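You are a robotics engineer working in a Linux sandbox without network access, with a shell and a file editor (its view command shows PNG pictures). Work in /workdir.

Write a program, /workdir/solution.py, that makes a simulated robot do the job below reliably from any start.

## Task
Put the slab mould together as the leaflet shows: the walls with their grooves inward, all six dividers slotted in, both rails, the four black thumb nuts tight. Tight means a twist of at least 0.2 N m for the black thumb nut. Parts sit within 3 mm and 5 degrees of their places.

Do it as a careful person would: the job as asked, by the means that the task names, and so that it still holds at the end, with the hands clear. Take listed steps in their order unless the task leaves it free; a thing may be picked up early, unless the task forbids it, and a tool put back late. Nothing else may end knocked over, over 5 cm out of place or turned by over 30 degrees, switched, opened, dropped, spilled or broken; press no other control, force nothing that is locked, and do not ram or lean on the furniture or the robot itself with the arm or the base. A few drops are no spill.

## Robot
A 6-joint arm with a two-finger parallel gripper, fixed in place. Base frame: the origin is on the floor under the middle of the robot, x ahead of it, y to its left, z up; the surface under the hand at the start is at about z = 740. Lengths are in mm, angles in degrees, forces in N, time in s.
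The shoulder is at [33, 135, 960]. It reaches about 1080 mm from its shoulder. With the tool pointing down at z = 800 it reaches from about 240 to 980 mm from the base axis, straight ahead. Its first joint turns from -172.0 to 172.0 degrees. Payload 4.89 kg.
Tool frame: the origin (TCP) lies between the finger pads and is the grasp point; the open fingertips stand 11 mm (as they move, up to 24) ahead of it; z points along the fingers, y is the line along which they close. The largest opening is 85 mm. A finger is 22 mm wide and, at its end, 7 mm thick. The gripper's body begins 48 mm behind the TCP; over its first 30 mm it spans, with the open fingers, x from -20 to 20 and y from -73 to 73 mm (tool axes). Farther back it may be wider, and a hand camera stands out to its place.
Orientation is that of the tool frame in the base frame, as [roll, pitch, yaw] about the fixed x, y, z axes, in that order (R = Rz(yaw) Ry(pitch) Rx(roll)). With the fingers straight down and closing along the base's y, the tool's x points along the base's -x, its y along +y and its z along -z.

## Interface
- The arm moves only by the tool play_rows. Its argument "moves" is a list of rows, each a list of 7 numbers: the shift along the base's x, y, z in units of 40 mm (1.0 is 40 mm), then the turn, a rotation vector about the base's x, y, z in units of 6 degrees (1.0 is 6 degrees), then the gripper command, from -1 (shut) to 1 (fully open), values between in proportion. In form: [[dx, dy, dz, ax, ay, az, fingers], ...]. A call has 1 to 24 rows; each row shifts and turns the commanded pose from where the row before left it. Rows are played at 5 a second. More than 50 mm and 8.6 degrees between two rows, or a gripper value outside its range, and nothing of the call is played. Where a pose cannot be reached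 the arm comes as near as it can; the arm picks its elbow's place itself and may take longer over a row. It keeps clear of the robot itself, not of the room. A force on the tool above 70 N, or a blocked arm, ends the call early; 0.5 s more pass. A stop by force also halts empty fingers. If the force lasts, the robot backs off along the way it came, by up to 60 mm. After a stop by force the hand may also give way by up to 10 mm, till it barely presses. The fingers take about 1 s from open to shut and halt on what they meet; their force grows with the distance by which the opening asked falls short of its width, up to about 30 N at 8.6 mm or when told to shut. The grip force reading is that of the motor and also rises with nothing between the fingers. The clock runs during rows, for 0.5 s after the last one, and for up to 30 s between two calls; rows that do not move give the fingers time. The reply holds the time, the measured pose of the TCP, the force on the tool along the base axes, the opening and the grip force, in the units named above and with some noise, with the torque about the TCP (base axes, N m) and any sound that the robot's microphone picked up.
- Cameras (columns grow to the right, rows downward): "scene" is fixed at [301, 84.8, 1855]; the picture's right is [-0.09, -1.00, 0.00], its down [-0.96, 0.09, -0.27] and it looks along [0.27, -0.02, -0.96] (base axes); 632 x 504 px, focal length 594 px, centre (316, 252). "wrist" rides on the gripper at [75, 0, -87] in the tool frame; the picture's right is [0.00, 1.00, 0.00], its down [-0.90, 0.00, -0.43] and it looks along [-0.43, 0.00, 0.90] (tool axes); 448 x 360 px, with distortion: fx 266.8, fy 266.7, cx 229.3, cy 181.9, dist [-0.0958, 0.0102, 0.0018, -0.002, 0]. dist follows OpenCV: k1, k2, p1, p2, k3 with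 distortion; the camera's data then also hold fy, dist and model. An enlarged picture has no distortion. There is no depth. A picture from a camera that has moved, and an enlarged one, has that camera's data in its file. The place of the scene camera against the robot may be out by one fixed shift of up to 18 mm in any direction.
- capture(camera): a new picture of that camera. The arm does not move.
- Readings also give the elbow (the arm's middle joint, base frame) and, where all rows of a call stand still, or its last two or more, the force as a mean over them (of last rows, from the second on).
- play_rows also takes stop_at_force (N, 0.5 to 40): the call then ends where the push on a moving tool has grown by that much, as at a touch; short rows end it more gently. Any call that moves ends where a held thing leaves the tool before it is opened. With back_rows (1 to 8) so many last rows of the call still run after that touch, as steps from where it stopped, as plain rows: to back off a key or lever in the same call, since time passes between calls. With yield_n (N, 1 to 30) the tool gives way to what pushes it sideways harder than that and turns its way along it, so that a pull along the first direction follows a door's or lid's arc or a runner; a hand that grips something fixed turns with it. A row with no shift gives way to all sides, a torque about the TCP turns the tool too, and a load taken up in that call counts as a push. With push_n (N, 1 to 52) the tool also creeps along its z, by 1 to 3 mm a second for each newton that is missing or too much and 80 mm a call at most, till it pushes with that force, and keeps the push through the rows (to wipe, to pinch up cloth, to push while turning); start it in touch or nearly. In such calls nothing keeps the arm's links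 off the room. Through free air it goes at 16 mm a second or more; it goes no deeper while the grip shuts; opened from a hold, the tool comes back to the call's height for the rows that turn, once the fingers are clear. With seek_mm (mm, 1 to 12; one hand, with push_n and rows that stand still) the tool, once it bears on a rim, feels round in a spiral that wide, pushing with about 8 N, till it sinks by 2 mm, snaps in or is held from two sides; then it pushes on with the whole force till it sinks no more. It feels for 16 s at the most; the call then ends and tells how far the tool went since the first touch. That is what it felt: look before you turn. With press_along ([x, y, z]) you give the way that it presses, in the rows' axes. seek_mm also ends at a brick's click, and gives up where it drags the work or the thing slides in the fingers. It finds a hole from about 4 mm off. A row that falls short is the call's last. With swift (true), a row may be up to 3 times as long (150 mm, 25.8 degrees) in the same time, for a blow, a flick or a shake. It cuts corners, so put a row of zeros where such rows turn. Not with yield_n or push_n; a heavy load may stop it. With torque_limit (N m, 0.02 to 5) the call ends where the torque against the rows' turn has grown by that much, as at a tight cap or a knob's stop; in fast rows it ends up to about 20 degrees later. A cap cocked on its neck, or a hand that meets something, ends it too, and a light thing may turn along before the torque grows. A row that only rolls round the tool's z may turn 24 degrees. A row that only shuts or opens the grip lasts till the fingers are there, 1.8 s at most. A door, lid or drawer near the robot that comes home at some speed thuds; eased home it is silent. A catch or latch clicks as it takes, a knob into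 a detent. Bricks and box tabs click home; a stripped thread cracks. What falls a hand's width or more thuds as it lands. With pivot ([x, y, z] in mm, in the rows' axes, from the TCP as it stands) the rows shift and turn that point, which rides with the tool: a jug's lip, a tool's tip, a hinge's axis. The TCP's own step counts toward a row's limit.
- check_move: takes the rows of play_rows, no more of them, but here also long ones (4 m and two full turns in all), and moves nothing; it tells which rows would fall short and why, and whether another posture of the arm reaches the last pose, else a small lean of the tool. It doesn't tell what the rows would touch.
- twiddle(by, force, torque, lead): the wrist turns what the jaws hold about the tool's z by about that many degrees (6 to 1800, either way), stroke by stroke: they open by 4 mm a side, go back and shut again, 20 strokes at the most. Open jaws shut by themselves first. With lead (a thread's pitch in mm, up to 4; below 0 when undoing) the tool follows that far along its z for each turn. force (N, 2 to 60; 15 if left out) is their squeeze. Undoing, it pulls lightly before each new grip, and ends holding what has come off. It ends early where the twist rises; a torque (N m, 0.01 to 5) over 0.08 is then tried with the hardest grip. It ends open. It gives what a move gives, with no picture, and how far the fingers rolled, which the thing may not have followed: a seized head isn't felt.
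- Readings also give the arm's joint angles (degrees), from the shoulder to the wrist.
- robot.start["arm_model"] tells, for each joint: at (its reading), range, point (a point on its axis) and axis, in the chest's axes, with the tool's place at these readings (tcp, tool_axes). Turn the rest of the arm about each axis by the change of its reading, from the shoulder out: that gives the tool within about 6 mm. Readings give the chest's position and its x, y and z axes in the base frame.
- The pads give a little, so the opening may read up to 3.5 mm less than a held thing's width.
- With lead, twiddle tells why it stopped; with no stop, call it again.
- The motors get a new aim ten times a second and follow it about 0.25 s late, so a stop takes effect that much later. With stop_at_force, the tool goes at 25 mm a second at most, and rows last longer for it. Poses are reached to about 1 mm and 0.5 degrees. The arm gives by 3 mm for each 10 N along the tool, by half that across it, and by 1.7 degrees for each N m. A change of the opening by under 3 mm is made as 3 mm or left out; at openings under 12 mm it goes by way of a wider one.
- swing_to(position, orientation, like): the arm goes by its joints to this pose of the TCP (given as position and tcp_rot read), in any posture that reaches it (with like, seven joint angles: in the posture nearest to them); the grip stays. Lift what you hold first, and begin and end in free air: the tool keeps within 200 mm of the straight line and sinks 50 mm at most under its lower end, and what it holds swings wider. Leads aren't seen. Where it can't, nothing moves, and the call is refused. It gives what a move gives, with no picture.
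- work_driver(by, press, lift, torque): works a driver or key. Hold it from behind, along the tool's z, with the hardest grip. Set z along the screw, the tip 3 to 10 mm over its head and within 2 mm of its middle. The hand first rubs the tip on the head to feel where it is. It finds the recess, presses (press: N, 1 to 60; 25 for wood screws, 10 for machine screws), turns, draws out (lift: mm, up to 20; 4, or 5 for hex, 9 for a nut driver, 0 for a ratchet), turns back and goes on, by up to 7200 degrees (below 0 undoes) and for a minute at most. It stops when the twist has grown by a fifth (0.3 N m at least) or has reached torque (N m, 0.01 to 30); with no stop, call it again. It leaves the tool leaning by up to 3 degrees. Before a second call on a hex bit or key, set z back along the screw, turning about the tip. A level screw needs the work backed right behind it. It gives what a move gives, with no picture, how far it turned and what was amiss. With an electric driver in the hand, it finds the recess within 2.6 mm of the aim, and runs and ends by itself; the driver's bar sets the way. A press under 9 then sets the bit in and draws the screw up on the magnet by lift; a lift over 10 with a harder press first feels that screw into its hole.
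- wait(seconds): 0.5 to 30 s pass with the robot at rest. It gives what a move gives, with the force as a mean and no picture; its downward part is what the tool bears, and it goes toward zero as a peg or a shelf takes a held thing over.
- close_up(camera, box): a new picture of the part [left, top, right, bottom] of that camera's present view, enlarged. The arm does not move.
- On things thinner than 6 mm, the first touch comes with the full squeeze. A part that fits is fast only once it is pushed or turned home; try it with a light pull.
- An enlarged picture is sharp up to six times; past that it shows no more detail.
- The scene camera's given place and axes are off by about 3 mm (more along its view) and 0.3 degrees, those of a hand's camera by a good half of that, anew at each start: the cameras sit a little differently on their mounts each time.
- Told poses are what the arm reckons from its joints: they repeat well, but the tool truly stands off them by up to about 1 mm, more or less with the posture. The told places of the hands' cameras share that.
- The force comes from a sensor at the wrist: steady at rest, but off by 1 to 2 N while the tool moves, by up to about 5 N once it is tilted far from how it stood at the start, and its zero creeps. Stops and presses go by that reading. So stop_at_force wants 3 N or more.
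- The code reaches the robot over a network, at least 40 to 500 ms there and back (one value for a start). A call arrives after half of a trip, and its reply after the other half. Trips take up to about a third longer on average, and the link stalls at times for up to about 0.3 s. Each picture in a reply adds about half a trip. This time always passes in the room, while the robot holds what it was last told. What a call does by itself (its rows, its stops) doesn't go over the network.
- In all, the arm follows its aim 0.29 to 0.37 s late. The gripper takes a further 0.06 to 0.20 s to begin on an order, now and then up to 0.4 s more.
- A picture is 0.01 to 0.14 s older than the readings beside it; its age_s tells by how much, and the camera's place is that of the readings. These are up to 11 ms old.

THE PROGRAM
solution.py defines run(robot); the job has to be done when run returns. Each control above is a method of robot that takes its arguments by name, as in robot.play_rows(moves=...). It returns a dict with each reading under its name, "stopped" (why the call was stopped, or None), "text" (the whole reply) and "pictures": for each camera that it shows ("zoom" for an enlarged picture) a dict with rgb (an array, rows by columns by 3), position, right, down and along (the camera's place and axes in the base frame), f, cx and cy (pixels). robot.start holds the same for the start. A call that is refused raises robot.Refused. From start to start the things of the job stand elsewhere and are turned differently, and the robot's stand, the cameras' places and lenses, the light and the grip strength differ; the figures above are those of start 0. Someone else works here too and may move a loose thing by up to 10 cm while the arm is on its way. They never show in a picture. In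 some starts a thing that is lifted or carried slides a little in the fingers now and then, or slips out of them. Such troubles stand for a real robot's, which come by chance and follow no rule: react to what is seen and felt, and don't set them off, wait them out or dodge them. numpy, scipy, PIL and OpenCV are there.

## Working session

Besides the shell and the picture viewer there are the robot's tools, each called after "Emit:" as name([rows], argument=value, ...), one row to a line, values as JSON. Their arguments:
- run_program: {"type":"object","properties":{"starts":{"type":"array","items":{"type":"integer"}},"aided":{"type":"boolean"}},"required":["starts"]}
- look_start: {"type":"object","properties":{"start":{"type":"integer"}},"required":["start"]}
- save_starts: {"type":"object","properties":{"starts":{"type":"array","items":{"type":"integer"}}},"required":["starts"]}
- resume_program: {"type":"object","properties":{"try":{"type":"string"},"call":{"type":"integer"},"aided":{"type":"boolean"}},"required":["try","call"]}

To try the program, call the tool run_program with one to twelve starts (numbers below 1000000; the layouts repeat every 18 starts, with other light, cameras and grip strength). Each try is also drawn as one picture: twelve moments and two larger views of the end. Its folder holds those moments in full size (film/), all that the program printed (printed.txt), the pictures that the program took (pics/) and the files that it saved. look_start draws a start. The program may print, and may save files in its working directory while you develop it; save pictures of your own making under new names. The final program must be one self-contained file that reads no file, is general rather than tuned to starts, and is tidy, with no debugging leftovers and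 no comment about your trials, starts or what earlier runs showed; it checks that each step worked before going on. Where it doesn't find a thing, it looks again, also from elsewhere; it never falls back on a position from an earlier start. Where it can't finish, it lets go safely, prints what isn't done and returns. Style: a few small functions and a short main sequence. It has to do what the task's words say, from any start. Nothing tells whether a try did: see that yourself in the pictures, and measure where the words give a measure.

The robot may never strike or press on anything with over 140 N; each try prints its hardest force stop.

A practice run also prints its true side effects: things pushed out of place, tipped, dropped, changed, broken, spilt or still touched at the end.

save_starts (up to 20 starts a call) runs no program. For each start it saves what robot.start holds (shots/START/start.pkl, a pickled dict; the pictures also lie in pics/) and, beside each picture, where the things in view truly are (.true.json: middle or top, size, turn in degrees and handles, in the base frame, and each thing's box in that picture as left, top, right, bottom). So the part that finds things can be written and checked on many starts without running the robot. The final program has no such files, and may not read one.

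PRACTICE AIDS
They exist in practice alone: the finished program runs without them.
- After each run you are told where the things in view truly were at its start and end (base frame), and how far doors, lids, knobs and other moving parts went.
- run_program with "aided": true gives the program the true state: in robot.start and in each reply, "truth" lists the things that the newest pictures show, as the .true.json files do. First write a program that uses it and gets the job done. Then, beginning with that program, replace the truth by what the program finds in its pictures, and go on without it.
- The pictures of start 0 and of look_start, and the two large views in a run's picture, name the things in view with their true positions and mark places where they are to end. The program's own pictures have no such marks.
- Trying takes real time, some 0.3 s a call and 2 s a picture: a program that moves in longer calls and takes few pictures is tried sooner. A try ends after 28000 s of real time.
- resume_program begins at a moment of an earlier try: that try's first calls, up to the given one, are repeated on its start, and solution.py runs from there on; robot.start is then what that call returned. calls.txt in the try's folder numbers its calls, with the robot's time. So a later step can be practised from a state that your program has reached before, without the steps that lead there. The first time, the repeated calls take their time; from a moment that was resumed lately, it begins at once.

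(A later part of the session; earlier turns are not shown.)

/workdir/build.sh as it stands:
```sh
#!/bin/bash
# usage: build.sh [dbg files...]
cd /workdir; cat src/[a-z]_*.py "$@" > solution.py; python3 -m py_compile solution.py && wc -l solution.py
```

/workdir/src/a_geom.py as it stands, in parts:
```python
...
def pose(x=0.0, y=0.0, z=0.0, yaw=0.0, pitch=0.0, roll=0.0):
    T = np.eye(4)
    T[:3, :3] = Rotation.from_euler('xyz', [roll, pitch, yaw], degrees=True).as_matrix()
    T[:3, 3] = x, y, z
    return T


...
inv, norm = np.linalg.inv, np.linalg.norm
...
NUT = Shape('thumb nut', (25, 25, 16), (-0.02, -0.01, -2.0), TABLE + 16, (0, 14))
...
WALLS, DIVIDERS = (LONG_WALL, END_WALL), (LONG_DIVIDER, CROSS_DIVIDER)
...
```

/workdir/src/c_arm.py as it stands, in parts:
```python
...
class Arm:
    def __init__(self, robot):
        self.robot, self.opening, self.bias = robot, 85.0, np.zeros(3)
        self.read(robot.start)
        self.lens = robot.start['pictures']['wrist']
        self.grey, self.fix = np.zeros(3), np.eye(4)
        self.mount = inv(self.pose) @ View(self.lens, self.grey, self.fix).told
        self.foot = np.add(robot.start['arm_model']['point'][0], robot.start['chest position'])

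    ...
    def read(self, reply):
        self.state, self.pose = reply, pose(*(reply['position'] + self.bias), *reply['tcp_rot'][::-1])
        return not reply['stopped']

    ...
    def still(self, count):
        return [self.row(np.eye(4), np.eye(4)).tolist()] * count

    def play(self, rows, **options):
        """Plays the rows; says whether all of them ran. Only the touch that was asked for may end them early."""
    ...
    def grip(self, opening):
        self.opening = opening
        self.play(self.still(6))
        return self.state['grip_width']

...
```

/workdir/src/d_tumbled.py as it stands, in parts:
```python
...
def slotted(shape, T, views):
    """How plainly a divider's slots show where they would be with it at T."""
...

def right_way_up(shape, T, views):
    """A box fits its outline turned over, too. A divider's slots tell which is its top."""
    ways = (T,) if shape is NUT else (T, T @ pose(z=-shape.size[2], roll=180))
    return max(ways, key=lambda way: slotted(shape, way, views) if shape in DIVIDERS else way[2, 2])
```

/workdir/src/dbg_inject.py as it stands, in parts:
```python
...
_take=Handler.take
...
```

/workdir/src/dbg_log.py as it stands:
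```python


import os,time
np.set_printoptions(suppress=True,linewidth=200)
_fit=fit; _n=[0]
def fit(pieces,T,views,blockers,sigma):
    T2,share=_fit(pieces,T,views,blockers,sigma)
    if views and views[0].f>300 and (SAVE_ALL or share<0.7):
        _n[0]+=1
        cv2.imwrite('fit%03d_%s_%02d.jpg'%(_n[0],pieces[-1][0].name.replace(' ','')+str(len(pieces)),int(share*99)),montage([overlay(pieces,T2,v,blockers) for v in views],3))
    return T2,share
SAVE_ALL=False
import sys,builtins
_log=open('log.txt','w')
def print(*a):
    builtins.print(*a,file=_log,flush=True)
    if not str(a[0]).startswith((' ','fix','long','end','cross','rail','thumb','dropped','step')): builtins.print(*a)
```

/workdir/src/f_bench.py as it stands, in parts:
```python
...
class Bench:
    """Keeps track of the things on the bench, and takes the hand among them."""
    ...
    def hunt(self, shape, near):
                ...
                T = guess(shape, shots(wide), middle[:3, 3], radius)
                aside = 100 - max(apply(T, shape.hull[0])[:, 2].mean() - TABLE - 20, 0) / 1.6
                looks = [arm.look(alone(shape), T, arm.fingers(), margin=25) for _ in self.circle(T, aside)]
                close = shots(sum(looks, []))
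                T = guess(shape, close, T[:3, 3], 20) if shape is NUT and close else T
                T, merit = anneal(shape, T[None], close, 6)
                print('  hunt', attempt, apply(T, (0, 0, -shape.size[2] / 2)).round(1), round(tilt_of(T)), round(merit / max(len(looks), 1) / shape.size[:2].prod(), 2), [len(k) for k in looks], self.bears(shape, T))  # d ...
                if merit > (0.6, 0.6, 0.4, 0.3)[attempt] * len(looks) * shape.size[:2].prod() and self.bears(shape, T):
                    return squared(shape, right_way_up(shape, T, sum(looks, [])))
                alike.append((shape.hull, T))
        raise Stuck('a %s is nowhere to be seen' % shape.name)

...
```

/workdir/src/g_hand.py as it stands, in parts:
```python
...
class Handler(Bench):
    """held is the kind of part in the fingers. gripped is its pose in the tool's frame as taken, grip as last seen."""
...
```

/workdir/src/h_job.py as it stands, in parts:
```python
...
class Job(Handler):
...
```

```bash
cd /workdir && for n in 027 028 031 032 033 034 035 036 037 039; do echo "$n starts $(ls -d runs/${n}_* | wc -l) inj $(grep -l DROP runs/${n}_*/log.txt 2>/dev/null | wc -l) wall-slips $(grep -h 'wall: .*left the tool\|wall: .*slipped\|wall does not show' runs/${n}_*/{log,printed}.txt 2>/dev/null | wc -l) topples: $(grep -h toppled runs/${n}_*/log.txt 2>/dev/null | awk '{printf "%s ", $2}')"; done; grep -h -A2 'wall: .*left the tool\|wall: .*slipped\|wall does not show' runs/0{27,28,31,32,34,35,36,37,39,40}_*/log.txt | grep -v '^--' | cut -c1-110; sed -n '/^def filled/,/^def /p' src/*.py; cat src/b_vision.py
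```

```text
027 starts 12 inj 0 wall-slips 1 topples: 25.3 
028 starts 12 inj 12 wall-slips 6 topples: 26.4 15.6 3.9 3.7 29.2 4.1 4.1 4.0 3.6 15.5 4.0 4.0 15.7 4.1 4.1 4.1 
031 starts 12 inj 12 wall-slips 4 topples: 24.0 28.0 15.6 4.0 4.0 3.9 3.7 3.7 27.7 28.1 15.6 0.0 3.9 4.0 24.4 
032 starts 6 inj 6 wall-slips 0 topples: 15.5 4.0 4.0 28.8 15.6 15.5 25.2 0.0 15.6 3.6 4.1 4.1 4.1 
033 starts 12 inj 0 wall-slips 2 topples: 
034 starts 4 inj 0 wall-slips 2 topples: 
035 starts 10 inj 0 wall-slips 0 topples: 
036 starts 8 inj 8 wall-slips 0 topples: 3.6 3.6 3.6 24.4 3.6 4.0 4.0 3.6 3.6 3.4 4.2 
037 starts 12 inj 12 wall-slips 3 topples: 29.2 3.5 3.6 3.6 3.6 15.6 
039 starts 12 inj 12 wall-slips 5 topples: 15.5 4.1 15.5 4.0 3.6 3.6 0.0 3.5 
long wall: stopped in row 4: the held thing left the tool
  hunt 0 [590.6 171.4 752.8] 90 2.79 [2, 2, 2, 4]
  grip 3.6 1.7 45.0 False 0 [  0. -29. -22.]
long wall: stopped in row 1: the held thing left the tool
  key stopped in row 3 the held thing left the tool; the commanded pose is now the measured one
long wall: stopped in row 3: the held thing left the tool
  hunt 0 [669.6 223.9 756.7] 76 1.98 [2, 2, 2, 2]
  truth [([670, 223, 757], 76, [-177, 48, -2])]
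long wall: stopped in row 3: the held thing left the tool
  hunt 0 [607.2 168.9 762.9] 1 1.69 [2, 2, 2, 2]
  truth [([606, 169, 762], 0, [11, -327, 3])]
long wall: stopped in row 5: the held thing left the tool
  hunt 0 [639.5 134.  762.7] 0 1.69 [2, 2, 2, 2]
  truth [([641, 134, 762], 0, [-97, -325, 2])]
end wall: stopped in row 5: the held thing left the tool
  hunt 0 [ 805.  -494.6  761.8] 0 1.56 [1, 1, 1, 1]
  truth [([806, -495, 762], 0, [-232, 311, 3])]
end wall: stopped in row 10: the held thing left the tool
end wall: the end wall has left the fingers
  hunt 0 [ 341.7 -115.3  747.7] 89 2.73 [1, 1, 1, 1]
long wall: stopped in row 3: the held thing left the tool
  hunt 0 [450.1 267.1 762.3] 1 1.78 [2, 2, 2, 2] True
  truth [([449, 268, 762], 180, [108, -299, 3])]
end wall: stopped in row 8: the held thing left the tool
  hunt 0 [ 783.3 -345.9  762.3] 0 1.66 [1, 1, 1, 2] True
  truth [([782, -345, 762], 0, [-150, 351, 2])]
end wall: stopped in row 6: the held thing left the tool
  hunt 0 [ 772.1 -335.6  749.9] 84 3.04 [1, 1, 1, 2] True
  truth [([771, -334, 750], 97, [-141, 338, -10])]
long wall: stopped in row 3: the held thing left the tool
  hunt 0 [ 390.7 -232.3  762.6] 0 1.65 [2, 2, 2, 2] True
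  truth [([390, -231, 762], 0, [85, -254, 3])]
end wall: stopped in row 1: the held thing left the tool
  hunt 0 [ 857.7 -337.   762.2] 1 2.03 [2, 1, 1, 2] True
  mould [ 0.2  -0.11 -0.01  0.   -0.    0.04] 1.0 4
end wall: stopped in row 3: the held thing left the tool
  hunt 0 [ 851.5 -335.1  762.1] 1 1.95 [2, 1, 1, 2] True
  grip 8.6 -3.1 16.0 False 0 [33.  0. -5.]
long wall: the long wall does not show in the fingers
long wall: stopped in row 7: the held thing left the tool
  hunt 0 [691.4 183.5 782.1] 0 1.53 [2, 2, 2, 2] True
  truth [([691, 185, 782], 0, [-72, -40, 22])]
end wall: stopped in row 6: the held thing left the tool
  hunt 0 [858.1 -99.7 749.3] 87 1.79 [2, 1, 1, 1] True
  truth [([862, -97, 750], 87, [-264, 183, -10])]
end wall: stopped in row 6: the held thing left the tool
  hunt 0 [ 925.4 -382.4  747.7] 92 3.29 [1, 1, 1, 2] True
  truth [([924, -380, 748], 90, [333, -265, -13])]
long wall: stopped in row 5: the held thing left the tool
  hunt 0 [ 489.5 -249.9  782.5] 0 1.6 [2, 2, 2, 2] True
  truth [([489, -249, 782], 0, [-26, -66, 23])]
end wall: stopped in row 17: the held thing left the tool
  hunt 0 [505.7 364.9 762.4] 1 1.66 [1, 1, 1, 1] True
  truth [([505, 363, 762], 0, [-317, -114, 2])]
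end wall: stopped in row 3: the held thing left the tool
  hunt 0 [ 912.3 -229.7  762.9] 1 1.85 [1, 1, 1, 2] True
  truth [([912, -231, 762], 0, [285, 280, 2])]
end wall: stopped in row 3: the held thing left the tool
  hunt 0 [ 769.5 -420.8  761.7] 1 1.78 [2, 1, 1, 1] True
  truth [([770, -421, 762], 0, [-94, 277, 2])]
def filled(shape, T, views):
    """How much like the part itself its cuts look. Of two ways round, the right one gives less."""
    points = apply(T, shape.hollows)
    seen = [view.sample(uv[None])[0, view.inside(uv, 2)] for view in views for uv in [view.project(points)]]
    return likeness(shape, tones(np.vstack(seen)) - views[0].grey).mean()


# ---------------------------------------------------------------- arm and hand camera

def downward(x, y, z, yaw):


# ---------------------------------------------------------------- pictures

def tones(rgb):
    """Brightness, warmth and greenness on a log scale, which leaves the last two alone under shade."""
    r, g, b = np.moveaxis(np.log(rgb + 4.0), -1, 0)
    return np.stack([(r + g + b) / 3, r - b, g - (r + b) / 2], -1)


def grey_of(views):
    """The tones of the grey bench, which is most of what is light and smooth in wide pictures."""
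    t = tones(cv2.blur(np.vstack([view.rgb for view in views]), (5, 5)))
    rough = cv2.morphologyEx(t[..., 0], cv2.MORPH_GRADIENT, np.ones((15, 15)))
    return np.median(t[(rough < np.median(rough)) & (t[..., 0] > np.median(t[..., 0]) - 0.4)], 0)


def likeness(shape, t):
    """How much tones (taken against grey) look like that part; only differences of this matter."""
    warm, green, weight = shape.colour
    return weight * t[..., 0] - np.hypot((t[..., 1] - warm) / 0.2, (t[..., 2] - green) / 0.035)


class View:
    """A picture with its camera; `fix` corrects the told place of that camera."""

    def __init__(self, picture, grey, fix):
        self.rgb, self.grey, self.fix = picture['rgb'].astype(np.float32), grey, fix
        self.told = pose(*picture['position'])
        axes = np.column_stack([picture[k] for k in ('right', 'down', 'along')])
        self.told[:3, :3] = Rotation.from_matrix(axes).as_matrix()
        self.f, self.centre = picture['f'], np.array([picture['cx'], picture['cy']]) - 0.5
        self.size = np.array(self.rgb.shape[1::-1])

    @property
    def pose(self):
        return self.told @ self.fix

    @property
    def horizon(self):
        """The first row that the fingers can reach into."""
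        return max(int(self.centre[1] + 0.12 * self.f), 0)

    def project(self, points):
        p = apply(inv(self.pose), points)
        return p[..., :2] / np.maximum(p[..., 2:], 1.0) * self.f + self.centre

    def inside(self, uv, margin=0.0):
        return ((uv >= margin) & (uv <= self.size - 1 - margin)).all(-1)

    def sample(self, uv, image=None):
        uv = uv.astype(np.float32)
        return cv2.remap(self.rgb if image is None else image, uv[..., 0], uv[..., 1], cv2.INTER_LINEAR,
                         borderMode=cv2.BORDER_REPLICATE)


def reach_of_rays(boxes, T, eye, points, grow=0.0):
    """Where each ray from the eye through a point first meets the boxes: 1 is at the point, inf a miss."""
    back = inv(T)
    origin = apply(back, eye)
    step = apply(back, points) - origin
    step[abs(step) < 1e-9] = 1e-9
    low = (boxes[:, None, 0] - grow - origin) / step
    high = (boxes[:, None, 1] + grow - origin) / step
    enter, leave = np.minimum(low, high).max(-1), np.maximum(low, high).min(-1)
    return np.where((enter < leave) & (leave > 0), enter, np.inf).min(0)


def outline(shape, eye):
    """Rows of (point, tangent, outward) along the edges of a part that show from the eye, all in its frame."""
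    if shape is NUT:
        rim = ring(0, 0, shape.size[0] / 2 + 0.3, 1)
        rim[:, 2] = np.where(((eye - rim[:, :3]) * rim[:, 6:]).sum(1) > 0, -10.3, -0.8)
        return rim
    points, tangents = shape.edges[:, :3], shape.edges[:, 3:6]
    across = unit(np.cross(tangents, points - eye))
    found = [shape.marks] if eye[2] > 0 else []
    for out in (across, -across):
        clear = [np.isinf(reach_of_rays(shape.cores, np.eye(4), eye, points + d * out))
                 for d in (0.05, shape.bevel + 1.0, -0.05)]
        found.append(np.hstack([points + shape.bevel * out, tangents, out])[clear[0] & clear[1] & ~clear[2]])
    return np.vstack(found)


def showing(pieces, T, eye, blockers):
    """For each (shape, place) of a group at T: the shape and its unhidden outline in the group's frame."""
    for shape, place in pieces:
        rows = outline(shape, apply(inv(T @ place), eye))
        rows = np.hstack([apply(place, rows[:, :3]), rows[:, 3:6] @ place[:3, :3].T, rows[:, 6:] @ place[:3, :3].T])
        others = [(s.boxes, T @ p) for s, p in pieces if p is not place and s is not BASE]
        for boxes, where in list(blockers) + others:
            rows = rows[reach_of_rays(boxes, where, eye, apply(T, rows[:, :3]), 1.0) > 1.0]
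        yield shape, rows


def alone(shape):
    return [(shape, np.eye(4))]


class Traces:
    """Colour profiles across the expected outline of a part in one view, and how edge-like each spot is."""

    def __init__(self, shape, rows, T, view, span):
        self.view, self.points, self.slack = view, rows[:, :3], 0.5 * (shape is NUT)
        self.uv = view.project(apply(T, self.points))
        along, out = (view.project(apply(T, self.points + 0.1 * rows[:, k:k + 3])) - self.uv for k in (3, 6))
        along = unit(along)
        self.normal = unit(out - along * (out * along).sum(1, keepdims=True))
        self.mm = apply(inv(view.pose) @ T, self.points)[:, 2] / view.f
        self.half = int(np.clip(span / np.median(self.mm), 3, 200)) + 6
        grid = self.uv[:, None] + np.arange(-self.half, self.half + 1)[:, None] * self.normal[:, None]
        self.rgb = np.mean([view.sample(grid + k * along[:, None]) for k in (-2, -1, 0, 1, 2)], 0)
        like = likeness(shape, tones(self.rgb) - view.grey).astype(np.float32)
        step = cv2.filter2D(like, -1, np.float32([[1, 2, 1, 0, -1, -2, -1]]) / 4, borderType=cv2.BORDER_REPLICATE)
        self.step = np.maximum(step, 0) * view.inside(grid, 2)

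    def offsets(self, T):
        """How far (px) the outline would lie outward of the traces' middles with the part at T."""
        return ((self.view.project(apply(T, self.points)) - self.uv) * self.normal).sum(1)

    def slopes(self, T):
        return (np.stack([self.offsets(T @ nudge) for nudge in NUDGES], 1) - self.offsets(T)[:, None]) / 0.05

    def pick(self, T, span):
        """The best edge within span (mm) of the outline at T: its offset (px) and its weight."""
        k, rows = np.arange(2 * self.half + 1), np.arange(len(self.uv))[:, None]
        away = (k - self.half - self.offsets(T)[:, None]) / np.maximum(span / self.mm, 1.5)[:, None]
        peaks = self.step >= cv2.dilate(self.step, np.ones((1, 3)))
        merit = np.minimum(self.step, 2.0) * peaks * np.exp(-0.5 * away ** 2) * (abs(away) < 2)
        best = 5 + merit[:, 5:-5].argmax(1)[:, None]
        near = self.rgb[rows, best + np.arange(-4, 5)]
        contrast = unit(near[:, 1:3].mean(1) - near[:, -3:-1].mean(1))
        fall = np.maximum(-np.diff((near * contrast[:, None]).sum(-1)), 0) * [0.3, 0.8, 1, 1, 1, 1, 0.8, 0.3]
        fine = (fall ** 2 * np.arange(-3.5, 4)).sum(1) / ((fall ** 2).sum(1) + 1e-6)
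        strength = self.step[rows, best][:, 0] * (merit[rows, best][:, 0] > 0)
        return best[:, 0] - self.half + fine, np.clip((strength - 0.25) / 0.5, 0, 1)


NUDGES = [twist(0.05 * d) for d in np.eye(6)]


def traces_of(pieces, T, views, blockers, span):
    """The views are all taken from one place."""
    traces = []
    for shape, rows in showing(pieces, T, views[0].pose[:3, 3], blockers) if views else ():
        for view in views:
            seen = rows[view.inside(view.project(apply(T, rows[:, :3])), 4)]
            if len(seen):
                traces.append(Traces(shape, seen, T, view, span))
    return traces


def lattice(*ranges):
    return np.array(list(itertools.product(*[np.linspace(-r, r, 15) if r else [0.0] for r in ranges])))


def search(pieces, T, views, blockers, steps):
    """The pose, one of those twists away from T, whose outline lies best on edges."""
    ranges = abs(steps).max(0)
    lever = np.radians(ranges[3:].max()) * pieces[0][0].size[0] / 2
    traces = traces_of(pieces, T, views, blockers, ranges[:3].max() + lever)
    score = -0.01 * norm(steps / np.maximum(ranges, 1e-9), axis=1) * (1 + sum(len(t.points) for t in traces))
    for t in traces:
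        blur = max(0.7, ranges[:3].max() / 14 / np.median(t.mm))
        wide = cv2.dilate(np.minimum(t.step, 1.5), np.ones((1, 2 * int(blur) + 1)))
        wide = cv2.GaussianBlur(wide, (2 * int(2 * blur) + 1, 1), blur)
        at = np.clip(np.rint(steps @ t.slopes(T).T).astype(int) + t.half, 0, 2 * t.half)
        score = score + wide[np.arange(len(wide)), at].sum(1)
    return T @ twist(steps[score.argmax()])


def fit(pieces, T, views, blockers, sigma):
    """Settles T on the edges, held to where it began by sigma. Gives the pose and the share of edge found."""
    prior, sigma, share = T, np.array(sigma, float), 0.0
    for spans in ((1.5, 1.0, 0.6), (0.5, 0.35, 0.25)):
        traces = traces_of(pieces, T, views, blockers, 2 * spans[0])
        for span in spans if traces else ():
            H = np.diag(1 / sigma ** 2)
            g = -H @ untwist(inv(prior) @ T)
            hits = []
            for t in traces:
                at, weight = t.pick(T, span + t.slack)
                miss, J = at - t.offsets(T), t.slopes(T)
                scale = np.maximum((span + 2 * t.slack) / t.mm, 0.6)
                w = weight / (1 + (miss / scale) ** 2) ** 2 / np.maximum(0.25 / t.mm, 1.0) ** 2
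                H, g = H + J.T @ (J * w[:, None]), g + J.T @ (w * miss)
                hits.append((weight > 0.3) & (abs(miss) < np.maximum((0.4 + t.slack) / t.mm, 1.0)))
            T, share = T @ twist(np.linalg.solve(H, g)), np.concatenate(hits).mean()
    return T, share


def find(pieces, T, views, blockers, reach, sigma):
    """Finds a group that lies level within reach (mm) of T. Gives its pose and the share of edge found."""
    turn = 0.0 if pieces[0][0] is NUT else 50.0 / pieces[0][0].size[0]
    for r in (reach, reach / 4) if reach > 4 else (reach,):
        T = search(pieces, T, views, blockers, lattice(r, r, 0, 0, 0, r * turn * 2))
    return fit(pieces, T, views, blockers, sigma)


def find_slid(shape, T, tcp, views, blockers):
    """Finds a part that was gripped at T. When it slides between the pads it sinks, and tips toward its heavy end."""
    off = 0.0 if shape is NUT else apply(inv(T), tcp)[0]
    tip = -off / (off ** 2 + 28 ** 2)
    way = np.array([tip * shape.hold[1] / 2, 0, -1, 0, np.degrees(tip), 0])
    for low, high in ((0, 13), (-2, 2)):
        T = search(alone(shape), T, views, blockers, np.linspace(low, high, 21)[:, None] * way)
    sigma = 0.7, 0.3, 1, 0.02, 0.01 + abs(off) / 25, 0.003 if shape is NUT else 0.3
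    return fit(alone(shape), T, views, blockers, sigma)


def filled(shape, T, views):
    """How much like the part itself its cuts look. Of two ways round, the right one gives less."""
    points = apply(T, shape.hollows)
    seen = [view.sample(uv[None])[0, view.inside(uv, 2)] for view in views for uv in [view.project(points)]]
    return likeness(shape, tones(np.vstack(seen)) - views[0].grey).mean()
```

```bash
cd /workdir && python3 - <<'E'
p='src/d_tumbled.py'; s=open(p).read()
old=s[s.index("def right_way_up("):]
new='''def right_way_up(shape, T, views, whence):
    """A box fits its outline turned over, too. A divider's slots tell its top; a wall falls outward, top first."""
    ways = (T,) if shape is NUT else (T, T @ pose(z=-shape.size[2], roll=180))
    if shape in DIVIDERS:
        return max(ways, key=lambda way: slotted(shape, way, views))
    return max(ways, key=lambda way: way[2, 3] + norm((way - whence)[:2, 3]) / 5)
'''
s=s.replace(old,new); open(p,'w').write(s)
p='src/f_bench.py'; s=open(p).read()
s=s.replace("right_way_up(shape, T, sum(looks, [])))","right_way_up(shape, T, sum(looks, []), arm.gripped_at))")
open(p,'w').write(s)
p='src/c_arm.py'; s=open(p).read()
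s=s.replace("""        self.opening = opening
        self.play(self.still(6))""","""        self.opening, self.gripped_at = opening, self.pose
        self.play(self.still(6))""")
s=s.replace("""        self.lens = robot.start['pictures']['wrist']
""","""        self.lens, self.gripped_at = robot.start['pictures']['wrist'], self.pose
""")
open(p,'w').write(s)
E
cat > src/dbg_walls.py <<'E'


P_DROP,MAX_DROPS,ROWS=0.0,9,(4,12)
def take(self,shape,T,grip,beyond=0.0):
    _S['n']=None; _S['job']=self
    _take(self,shape,T,grip,beyond)
    k=len(self.placed); c=_S.setdefault('c',{})
    if not beyond and c.get(k,0)<2:
        c[k]=c.get(k,0)+1; _S['n']=int(_rng.integers(*ROWS))
Handler.take=take
SEATS=SEATS[:]; _fp=Bench.find_parts
_survey=Job.survey
def survey(self):
    _survey(self); del SEATS[4:]
Job.survey=survey
E
./build.sh src/dbg_draw.py src/dbg_log.py src/dbg_inject.py src/dbg_walls.py
```

```text
1698 solution.py
```

Emit:
run_program(starts=[102,92,95,101,104,106,107,96,108,99], aided=true)

```text
start 102: the program ran to its end; ended at 1523 s after 713 calls; force stops 0; side effects: none; picture: runs/041_start102/film.png
truly, at the start (base frame, mm): slab mould base middle [620.0, -82.0, 784.0], turned -6.0 degrees; long wall middle [470.0, 286.0, 762.0], turned -107.0 degrees; end wall middle [772.0, -374.0, 762.0], turned -70.0 degrees; long divider middle [652.0, -350.0, 769.0], turned -73.0 degrees; clamp rail middle [716.0, 250.0, 756.0], turned -90.0 degrees; long wall middle [600.0, 213.0, 762.0], turned -86.0 degrees; end wall middle [886.0, -382.0, 762.0], turned 71.0 degrees; long divider middle [685.0, -340.0, 769.0], turned -73.0 degrees; clamp rail middle [770.0, 250.0, 756.0], turned -90.0 degrees; cross divider middle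 [522.0, -389.0, 769.0], turned -73.0 degrees; cross divider middle [555.0, -380.0, 769.0], turned -73.0 degrees; cross divider middle [587.0, -370.0, 769.0], turned -73.0 degrees; cross divider middle [620.0, -360.0, 769.0], turned -73.0 degrees; black thumb nut middle [724.0, 85.0, 748.0], turned 26.0 degrees; black thumb nut middle [793.0, 424.0, 748.0], turned 72.0 degrees; black thumb nut middle [673.0, 411.0, 748.0], turned -6.0 degrees
truly, at the end (base frame, mm): slab mould base middle [620.0, -82.0, 784.0], turned -6.0 degrees; long wall middle [630.0, 9.0, 782.0], turned -5.0 degrees; end wall middle [505.0, -70.0, 782.0], turned 84.0 degrees; long divider middle [652.0, -350.0, 769.0], turned -73.0 degrees; clamp rail middle [716.0, 250.0, 756.0], turned -90.0 degrees; long wall middle [611.0, -172.0, 782.0], turned 174.0 degrees; end wall middle [736.0, -93.0, 782.0], turned 84.0 degrees; long divider middle [685.0, -340.0, 769.0], turned -73.0 degrees; clamp rail middle [770.0, 250.0, 756.0], turned -90.0 degrees; cross divider middle [522.0, -389.0, 769.0], turned -73.0 degrees; cross divider middle [555.0, -380.0, 769.0], turned -73.0 degrees; cross divider middle [587.0, -370.0, 769.0], turned -73.0 degrees; cross divider middle [620.0, -360.0, 769.0], turned -73.0 degrees; black thumb nut middle [724.0, 85.0, 748.0], turned 26.0 degrees; black thumb nut middle [793.0, 424.0, 748.0], turned 72.0 degrees; black thumb nut middle [673.0, 411.0, 748.0], turned -6.0 degrees
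The mould is together and its nuts are tight.

start 92: the program ran to its end; ended at 4405 s after 1825 calls; force stops 1, the hardest at 70 N; side effects: none; picture: runs/041_start92/film.png
truly, at the start (base frame, mm): slab mould base middle [439.0, -231.0, 784.0], turned -98.0 degrees; long wall middle [537.0, 133.0, 762.0], turned 85.0 degrees; end wall middle [835.0, -536.0, 762.0], turned 53.0 degrees; long divider middle [706.0, -603.0, 769.0], turned -96.0 degrees; clamp rail middle [668.0, 74.0, 756.0], turned -78.0 degrees; long wall middle [601.0, 97.0, 762.0], turned 89.0 degrees; end wall middle [679.0, -386.0, 762.0], turned -25.0 degrees; long divider middle [740.0, -607.0, 769.0], turned -96.0 degrees; clamp rail middle [721.0, 85.0, 756.0], turned -78.0 degrees; cross divider middle [571.0, -587.0, 769.0], turned -96.0 degrees; cross divider middle [605.0, -591.0, 769.0], turned -96.0 degrees; cross divider middle [639.0, -595.0, 769.0], turned -96.0 degrees; cross divider middle [672.0, -599.0, 769.0], turned -96.0 degrees; black thumb nut middle [944.0, 40.0, 748.0], turned 35.0 degrees; black thumb nut middle [652.0, -129.0, 748.0], turned 99.0 degrees; black thumb nut middle [752.0, -308.0, 748.0], turned -80.0 degrees
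truly, at the end (base frame, mm): slab mould base middle [439.0, -231.0, 784.0], turned -98.0 degrees; end wall middle [845.0, -538.0, 748.0], turned 53.0 degrees; long divider middle [706.0, -603.0, 769.0], turned -96.0 degrees; clamp rail middle [668.0, 74.0, 756.0], turned -78.0 degrees; long wall middle [349.0, -218.0, 782.0], turned 82.0 degrees; long divider middle [740.0, -607.0, 769.0], turned -96.0 degrees; clamp rail middle [721.0, 85.0, 756.0], turned -78.0 degrees; cross divider middle [571.0, -587.0, 769.0], turned -96.0 degrees; cross divider middle [605.0, -591.0, 769.0], turned -96.0 degrees; cross divider middle [639.0, -595.0, 769.0], turned -96.0 degrees; cross divider middle [672.0, -599.0, 769.0], turned -96.0 degrees; black thumb nut middle [944.0, 40.0, 748.0], turned 35.0 degrees; black thumb nut middle [752.0, -308.0, 748.0], turned -80.0 degrees; black thumb nut middle [680.0, -211.0, 748.0], turned -58.0 degrees; divider rack middle [656.0, -597.0, 750.0], turned -96.0 degrees; letter a middle [706.0, -774.0, 759.0], turned -90.0 degrees
Stopped: the end wall will not go into its place. Not in place: end wall.

start 95: the program ran to its end; ended at 1333 s after 723 calls; force stops 0; side effects: none; picture: runs/041_start95/film.png
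truly, at the start (base frame, mm): slab mould base middle [649.0, -155.0, 784.0], turned -174.0 degrees; long wall middle [403.0, 28.0, 762.0], turned -109.0 degrees; end wall middle [769.0, -421.0, 762.0], turned -92.0 degrees; long divider middle [649.0, -460.0, 769.0], turned -105.0 degrees; clamp rail middle [683.0, 141.0, 756.0], turned -85.0 degrees; long wall middle [606.0, 171.0, 762.0], turned 89.0 degrees; end wall middle [892.0, -501.0, 762.0], turned -14.0 degrees; long divider middle [682.0, -469.0, 769.0], turned -105.0 degrees; clamp rail middle [737.0, 146.0, 756.0], turned -85.0 degrees; cross divider middle [518.0, -425.0, 769.0], turned -105.0 degrees; cross divider middle [550.0, -433.0, 769.0], turned -105.0 degrees; cross divider middle [583.0, -442.0, 769.0], turned -105.0 degrees; cross divider middle [616.0, -451.0, 769.0], turned -105.0 degrees; black thumb nut middle [752.0, 373.0, 748.0], turned -121.0 degrees; black thumb nut middle [835.0, 131.0, 748.0], turned -172.0 degrees; black thumb nut middle [505.0, 21.0, 748.0], turned 146.0 degrees
truly, at the end (base frame, mm): slab mould base middle [649.0, -155.0, 784.0], turned -174.0 degrees; long wall middle [640.0, -64.0, 782.0], turned 6.0 degrees; end wall middle [534.0, -166.0, 782.0], turned 96.0 degrees; long divider middle [649.0, -460.0, 769.0], turned -105.0 degrees; clamp rail middle [686.0, 142.0, 756.0], turned -86.0 degrees; long wall middle [659.0, -246.0, 782.0], turned -174.0 degrees; end wall middle [765.0, -143.0, 782.0], turned -84.0 degrees; long divider middle [682.0, -469.0, 769.0], turned -105.0 degrees; clamp rail middle [740.0, 145.0, 756.0], turned -86.0 degrees; cross divider middle [518.0, -425.0, 769.0], turned -105.0 degrees; cross divider middle [550.0,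 -433.0, 769.0], turned -105.0 degrees; cross divider middle [583.0, -442.0, 769.0], turned -105.0 degrees; cross divider middle [616.0, -451.0, 769.0], turned -105.0 degrees; black thumb nut middle [752.0, 373.0, 748.0], turned -121.0 degrees; black thumb nut middle [835.0, 131.0, 748.0], turned -172.0 degrees; black thumb nut middle [505.0, 21.0, 748.0], turned 146.0 degrees
The mould is together and its nuts are tight.

start 101: the program ran to its end; ended at 1621 s after 767 calls; force stops 0; side effects: none; picture: runs/041_start101/film.png
truly, at the start (base frame, mm): slab mould base middle [619.0, 144.0, 784.0], turned -179.0 degrees; long wall middle [416.0, 471.0, 762.0], turned -39.0 degrees; end wall middle [790.0, -137.0, 762.0], turned -92.0 degrees; long divider middle [627.0, -135.0, 769.0], turned -85.0 degrees; clamp rail middle [648.0, 475.0, 756.0], turned -78.0 degrees; long wall middle [577.0, 501.0, 762.0], turned 90.0 degrees; end wall middle [936.0, -144.0, 762.0], turned -25.0 degrees; long divider middle [660.0, -132.0, 769.0], turned -85.0 degrees; clamp rail middle [701.0, 486.0, 756.0], turned -78.0 degrees; cross divider middle [491.0, -148.0, 769.0], turned -85.0 degrees; cross divider middle [525.0, -145.0, 769.0], turned -85.0 degrees; cross divider middle [559.0, -141.0, 769.0], turned -85.0 degrees; cross divider middle [593.0, -138.0, 769.0], turned -85.0 degrees; black thumb nut middle [808.0, 575.0, 748.0], turned 69.0 degrees; black thumb nut middle [680.0, 319.0, 748.0], turned 70.0 degrees; black thumb nut middle [618.0, 312.0, 748.0], turned -9.0 degrees
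truly, at the end (base frame, mm): slab mould base middle [619.0, 144.0, 784.0], turned -179.0 degrees; long wall middle [616.0, 235.0, 782.0], turned 1.0 degrees; end wall middle [735.0, 147.0, 782.0], turned -89.0 degrees; long divider middle [627.0, -135.0, 769.0], turned -85.0 degrees; clamp rail middle [648.0, 475.0, 756.0], turned -78.0 degrees; long wall middle [621.0, 53.0, 782.0], turned -179.0 degrees; end wall middle [965.0, -102.0, 750.0], turned -24.0 degrees; long divider middle [660.0, -132.0, 769.0], turned -85.0 degrees; clamp rail middle [701.0, 486.0, 756.0], turned -78.0 degrees; cross divider middle [491.0, -148.0, 769.0], turned -85.0 degrees; cross divider middle [525.0, -145.0, 769.0], turned -85.0 degrees; cross divider middle [559.0, -141.0, 769.0], turned -85.0 degrees; cross divider middle [593.0, -138.0, 769.0], turned -85.0 degrees; black thumb nut middle [808.0, 575.0, 748.0], turned 69.0 degrees; black thumb nut middle [680.0, 319.0, 748.0], turned 70.0 degrees; black thumb nut middle [618.0, 312.0, 748.0], turned -9.0 degrees
Stopped: a end wall is nowhere to be seen. Not in place: end wall.

start 104: the program ran to its end; ended at 1646 s after 822 calls; force stops 0; side effects: none; picture: runs/041_start104/film.png
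truly, at the start (base frame, mm): slab mould base middle [597.0, -174.0, 784.0], turned -88.0 degrees; long wall middle [405.0, 119.0, 762.0], turned 130.0 degrees; end wall middle [775.0, -213.0, 762.0], turned 95.0 degrees; long divider middle [642.0, -480.0, 769.0], turned -56.0 degrees; clamp rail middle [636.0, 105.0, 756.0], turned -83.0 degrees; long wall middle [557.0, 183.0, 762.0], turned 92.0 degrees; end wall middle [857.0, -489.0, 762.0], turned 25.0 degrees; long divider middle [671.0, -462.0, 769.0], turned -56.0 degrees; clamp rail middle [690.0, 112.0, 756.0], turned -83.0 degrees; cross divider middle [529.0, -556.0, 769.0], turned -56.0 degrees; cross divider middle [557.0, -537.0, 769.0], turned -56.0 degrees; cross divider middle [586.0, -518.0, 769.0], turned -56.0 degrees; cross divider middle [614.0, -499.0, 769.0], turned -56.0 degrees; black thumb nut middle [772.0, -79.0, 748.0], turned 121.0 degrees; black thumb nut middle [789.0, 49.0, 748.0], turned -94.0 degrees; black thumb nut middle [552.0, 6.0, 748.0], turned -5.0 degrees
truly, at the end (base frame, mm): slab mould base middle [597.0, -174.0, 784.0], turned -88.0 degrees; long wall middle [505.0, -177.0, 782.0], turned 92.0 degrees; end wall middle [592.0, -58.0, 782.0], turned 2.0 degrees; long divider middle [642.0, -480.0, 769.0], turned -56.0 degrees; clamp rail middle [636.0, 105.0, 756.0], turned -83.0 degrees; long wall middle [687.0, -172.0, 782.0], turned -88.0 degrees; end wall middle [601.0, -291.0, 782.0], turned 2.0 degrees; long divider middle [671.0, -462.0, 769.0], turned -56.0 degrees; clamp rail middle [690.0, 112.0, 756.0], turned -83.0 degrees; cross divider middle [529.0, -556.0, 769.0], turned -56.0 degrees; cross divider middle [557.0, -537.0, 769.0], turned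 -56.0 degrees; cross divider middle [586.0, -518.0, 769.0], turned -56.0 degrees; cross divider middle [614.0, -499.0, 769.0], turned -56.0 degrees; black thumb nut middle [552.0, 6.0, 748.0], turned -5.0 degrees; divider rack middle [600.0, -509.0, 750.0], turned -56.0 degrees; slab mould leaflet middle [939.0, -170.0, 873.0], turned -90.0 degrees
The mould is together and its nuts are tight.

start 106: the program ran to its end; ended at 2245 s after 1015 calls; force stops 0; side effects: none; picture: runs/041_start106/film.png
truly, at the start (base frame, mm): slab mould base middle [616.0, -276.0, 784.0], turned -166.0 degrees; long wall middle [512.0, -34.0, 762.0], turned -172.0 degrees; end wall middle [831.0, -488.0, 762.0], turned 86.0 degrees; long divider middle [734.0, -552.0, 769.0], turned -91.0 degrees; clamp rail middle [701.0, 69.0, 756.0], turned -91.0 degrees; long wall middle [964.0, 125.0, 762.0], turned 95.0 degrees; end wall middle [892.0, -552.0, 762.0], turned -90.0 degrees; long divider middle [768.0, -552.0, 769.0], turned -91.0 degrees; clamp rail middle [755.0, 69.0, 756.0], turned -91.0 degrees; cross divider middle [598.0, -550.0, 769.0], turned -91.0 degrees; cross divider middle [632.0, -550.0, 769.0], turned -91.0 degrees; cross divider middle [666.0, -551.0, 769.0], turned -91.0 degrees; cross divider middle [700.0, -551.0, 769.0], turned -91.0 degrees; black thumb nut middle [610.0, 185.0, 748.0], turned -94.0 degrees; black thumb nut middle [754.0, -87.0, 748.0], turned 129.0 degrees; black thumb nut middle [823.0, -146.0, 748.0], turned 2.0 degrees
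truly, at the end (base frame, mm): slab mould base middle [616.0, -276.0, 784.0], turned -166.0 degrees; long wall middle [592.0, -188.0, 782.0], turned -165.0 degrees; end wall middle [503.0, -305.0, 782.0], turned -75.0 degrees; long divider middle [720.0, -558.0, 769.0], turned -92.0 degrees; clamp rail middle [701.0, 69.0, 756.0], turned -91.0 degrees; long wall middle [638.0, -364.0, 782.0], turned -166.0 degrees; end wall middle [727.0, -247.0, 782.0], turned 104.0 degrees; long divider middle [752.0, -559.0, 769.0], turned -92.0 degrees; clamp rail middle [755.0, 69.0, 756.0], turned -91.0 degrees; cross divider middle [584.0, -554.0, 769.0], turned -92.0 degrees; cross divider middle [618.0, -555.0, 769.0], turned -92.0 degrees; cross divider middle [652.0, -556.0, 769.0], turned -92.0 degrees; cross divider middle [686.0, -557.0, 769.0], turned -92.0 degrees; black thumb nut middle [610.0, 185.0, 748.0], turned -94.0 degrees; black thumb nut middle [754.0, -87.0, 748.0], turned 129.0 degrees; black thumb nut middle [823.0, -146.0, 748.0], turned 2.0 degrees
The mould is together and its nuts are tight.

start 107: the program ran to its end; ended at 1873 s after 828 calls; force stops 0; side effects: slab end was dropped, not set down; slab end was dropped, not set down; slab side was dropped, not set down; slab side was dropped, not set down; picture: runs/041_start107/film.png
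truly, at the start (base frame, mm): slab mould base middle [600.0, -397.0, 784.0], turned -147.0 degrees; long wall middle [519.0, -171.0, 762.0], turned 56.0 degrees; end wall middle [455.0, -661.0, 762.0], turned -136.0 degrees; long divider middle [366.0, -601.0, 769.0], turned -139.0 degrees; clamp rail middle [842.0, -170.0, 756.0], turned -136.0 degrees; long wall middle [1070.0, -255.0, 762.0], turned 128.0 degrees; end wall middle [505.0, -723.0, 762.0], turned -126.0 degrees; long divider middle [389.0, -627.0, 769.0], turned -139.0 degrees; clamp rail middle [879.0, -209.0, 756.0], turned -136.0 degrees; cross divider middle [277.0, -498.0, 769.0], turned -139.0 degrees; cross divider middle [300.0, -524.0, 769.0], turned -139.0 degrees; cross divider middle [322.0, -549.0, 769.0], turned -139.0 degrees; cross divider middle [344.0, -575.0, 769.0], turned -139.0 degrees; black thumb nut middle [764.0, -117.0, 748.0], turned 163.0 degrees; black thumb nut middle [797.0, -75.0, 748.0], turned 0.0 degrees; black thumb nut middle [669.0, -123.0, 748.0], turned -38.0 degrees
truly, at the end (base frame, mm): slab mould base middle [600.0, -397.0, 784.0], turned -147.0 degrees; long wall middle [550.0, -321.0, 782.0], turned 33.0 degrees; end wall middle [697.0, -333.0, 782.0], turned 123.0 degrees; long divider middle [366.0, -601.0, 769.0], turned -139.0 degrees; clamp rail middle [842.0, -170.0, 756.0], turned -136.0 degrees; long wall middle [650.0, -473.0, 782.0], turned -147.0 degrees; end wall middle [503.0, -461.0, 782.0], turned 123.0 degrees; long divider middle [389.0, -627.0, 769.0], turned -139.0 degrees; clamp rail middle [879.0, -209.0, 756.0], turned -136.0 degrees; cross divider middle [277.0, -498.0, 769.0], turned -139.0 degrees; cross divider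 middle [300.0, -524.0, 769.0], turned -139.0 degrees; cross divider middle [322.0, -549.0, 769.0], turned -139.0 degrees; cross divider middle [344.0, -575.0, 769.0], turned -139.0 degrees; black thumb nut middle [764.0, -117.0, 748.0], turned 163.0 degrees; black thumb nut middle [797.0, -75.0, 748.0], turned 0.0 degrees; black thumb nut middle [669.0, -123.0, 748.0], turned -38.0 degrees
The mould is together and its nuts are tight.

start 96: the program ran to its end; ended at 1425 s after 719 calls; force stops 0; side effects: slab end was dropped, not set down; slab side was dropped, not set down; picture: runs/041_start96/film.png
truly, at the start (base frame, mm): slab mould base middle [606.0, -152.0, 784.0], turned 93.0 degrees; long wall middle [316.0, 45.0, 762.0], turned -116.0 degrees; end wall middle [709.0, -439.0, 762.0], turned -88.0 degrees; long divider middle [611.0, -452.0, 769.0], turned -100.0 degrees; clamp rail middle [652.0, 134.0, 756.0], turned -72.0 degrees; long wall middle [550.0, 184.0, 762.0], turned 81.0 degrees; end wall middle [878.0, -484.0, 762.0], turned 153.0 degrees; long divider middle [644.0, -458.0, 769.0], turned -100.0 degrees; clamp rail middle [704.0, 150.0, 756.0], turned -72.0 degrees; cross divider middle [477.0, -428.0, 769.0], turned -100.0 degrees; cross divider middle [511.0, -434.0, 769.0], turned -100.0 degrees; cross divider middle [544.0, -440.0, 769.0], turned -100.0 degrees; cross divider middle [578.0, -446.0, 769.0], turned -100.0 degrees; black thumb nut middle [850.0, 200.0, 748.0], turned 1.0 degrees; black thumb nut middle [678.0, 305.0, 748.0], turned 95.0 degrees; black thumb nut middle [753.0, 289.0, 748.0], turned 130.0 degrees
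truly, at the end (base frame, mm): slab mould base middle [606.0, -152.0, 784.0], turned 93.0 degrees; long wall middle [515.0, -157.0, 782.0], turned 93.0 degrees; end wall middle [601.0, -36.0, 782.0], turned 3.0 degrees; long divider middle [611.0, -452.0, 769.0], turned -100.0 degrees; clamp rail middle [652.0, 134.0, 756.0], turned -72.0 degrees; long wall middle [696.0, -148.0, 782.0], turned -88.0 degrees; end wall middle [611.0, -268.0, 782.0], turned -177.0 degrees; long divider middle [644.0, -458.0, 769.0], turned -100.0 degrees; clamp rail middle [704.0, 150.0, 756.0], turned -72.0 degrees; cross divider middle [477.0, -428.0, 769.0], turned -100.0 degrees; cross divider middle [510.0, -434.0, 769.0], turned -100.0 degrees; cross divider middle [544.0, -440.0, 769.0], turned -100.0 degrees; cross divider middle [577.0, -446.0, 769.0], turned -100.0 degrees; black thumb nut middle [850.0, 200.0, 748.0], turned 1.0 degrees; black thumb nut middle [678.0, 305.0, 748.0], turned 95.0 degrees; black thumb nut middle [753.0, 289.0, 748.0], turned 130.0 degrees
The mould is together and its nuts are tight.

start 108: the program ran to its end; ended at 1292 s after 685 calls; force stops 0; side effects: none; picture: runs/041_start108/film.png
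truly, at the start (base frame, mm): slab mould base middle [625.0, 45.0, 784.0], turned 91.0 degrees; long wall middle [472.0, 322.0, 762.0], turned -90.0 degrees; end wall middle [741.0, -273.0, 762.0], turned -69.0 degrees; long divider middle [614.0, -294.0, 769.0], turned -103.0 degrees; clamp rail middle [711.0, 315.0, 756.0], turned -75.0 degrees; long wall middle [587.0, 364.0, 762.0], turned 83.0 degrees; end wall middle [910.0, -232.0, 762.0], turned -50.0 degrees; long divider middle [648.0, -301.0, 769.0], turned -103.0 degrees; clamp rail middle [763.0, 329.0, 756.0], turned -75.0 degrees; cross divider middle [482.0, -264.0, 769.0], turned -103.0 degrees; cross divider middle [515.0, -271.0, 769.0], turned -103.0 degrees; cross divider middle [548.0, -279.0, 769.0], turned -103.0 degrees; cross divider middle [581.0, -286.0, 769.0], turned -103.0 degrees; black thumb nut middle [849.0, 459.0, 748.0], turned -30.0 degrees; black thumb nut middle [813.0, 533.0, 748.0], turned 155.0 degrees; black thumb nut middle [845.0, 287.0, 748.0], turned 120.0 degrees
truly, at the end (base frame, mm): slab mould base middle [625.0, 45.0, 784.0], turned 91.0 degrees; long wall middle [534.0, 45.0, 782.0], turned 91.0 degrees; end wall middle [624.0, 162.0, 782.0], turned 1.0 degrees; long divider middle [614.0, -294.0, 769.0], turned -103.0 degrees; clamp rail middle [711.0, 315.0, 756.0], turned -75.0 degrees; long wall middle [716.0, 47.0, 782.0], turned -89.0 degrees; end wall middle [627.0, -71.0, 782.0], turned -179.0 degrees; long divider middle [648.0, -301.0, 769.0], turned -103.0 degrees; clamp rail middle [763.0, 329.0, 756.0], turned -75.0 degrees; cross divider middle [482.0, -264.0, 769.0], turned -103.0 degrees; cross divider middle [515.0, -271.0, 769.0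], turned -103.0 degrees; cross divider middle [548.0, -279.0, 769.0], turned -103.0 degrees; cross divider middle [581.0, -286.0, 769.0], turned -103.0 degrees; black thumb nut middle [849.0, 459.0, 748.0], turned -30.0 degrees; black thumb nut middle [813.0, 533.0, 748.0], turned 155.0 degrees; black thumb nut middle [845.0, 287.0, 748.0], turned 120.0 degrees
The mould is together and its nuts are tight.

start 99: the program ran to its end; ended at 1770 s after 815 calls; force stops 0; side effects: slab end was dropped, not set down; slab end was dropped, not set down; slab side was dropped, not set down; slab side was dropped, not set down; picture: runs/041_start99/film.png
truly, at the start (base frame, mm): slab mould base middle [537.0, -104.0, 784.0], turned -91.0 degrees; long wall middle [355.0, 279.0, 762.0], turned -127.0 degrees; end wall middle [674.0, -416.0, 762.0], turned -104.0 degrees; long divider middle [528.0, -404.0, 769.0], turned -108.0 degrees; clamp rail middle [620.0, 166.0, 756.0], turned -90.0 degrees; long wall middle [530.0, 225.0, 762.0], turned 104.0 degrees; end wall middle [830.0, -409.0, 762.0], turned -163.0 degrees; long divider middle [561.0, -414.0, 769.0], turned -108.0 degrees; clamp rail middle [674.0, 166.0, 756.0], turned -90.0 degrees; cross divider middle [399.0, -360.0, 769.0], turned -108.0 degrees; cross divider middle [432.0, -371.0, 769.0], turned -108.0 degrees; cross divider middle [464.0, -382.0, 769.0], turned -108.0 degrees; cross divider middle [496.0, -393.0, 769.0], turned -108.0 degrees; black thumb nut middle [863.0, 288.0, 748.0], turned -70.0 degrees; black thumb nut middle [626.0, 400.0, 748.0], turned -51.0 degrees; black thumb nut middle [790.0, 204.0, 748.0], turned 153.0 degrees
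truly, at the end (base frame, mm): slab mould base middle [537.0, -104.0, 784.0], turned -91.0 degrees; long wall middle [628.0, -106.0, 782.0], turned -91.0 degrees; end wall middle [535.0, -220.0, 782.0], turned 179.0 degrees; long divider middle [528.0, -404.0, 769.0], turned -108.0 degrees; clamp rail middle [621.0, 166.0, 756.0], turned -88.0 degrees; long wall middle [446.0, -102.0, 782.0], turned 89.0 degrees; end wall middle [540.0, 12.0, 782.0], turned -1.0 degrees; long divider middle [561.0, -414.0, 769.0], turned -108.0 degrees; clamp rail middle [675.0, 167.0, 756.0], turned -88.0 degrees; cross divider middle [399.0, -360.0, 769.0], turned -108.0 degrees; cross divider middle [432.0, -371.0, 769.0], turned -108.0 degrees; cross divider middle [464.0, -382.0, 769.0], turned -108.0 degrees; cross divider middle [496.0, -393.0, 769.0], turned -108.0 degrees; black thumb nut middle [863.0, 288.0, 748.0], turned -70.0 degrees; black thumb nut middle [626.0, 400.0, 748.0], turned -51.0 degrees; black thumb nut middle [790.0, 204.0, 748.0], turned 153.0 degrees
The mould is together and its nuts are tight.
```

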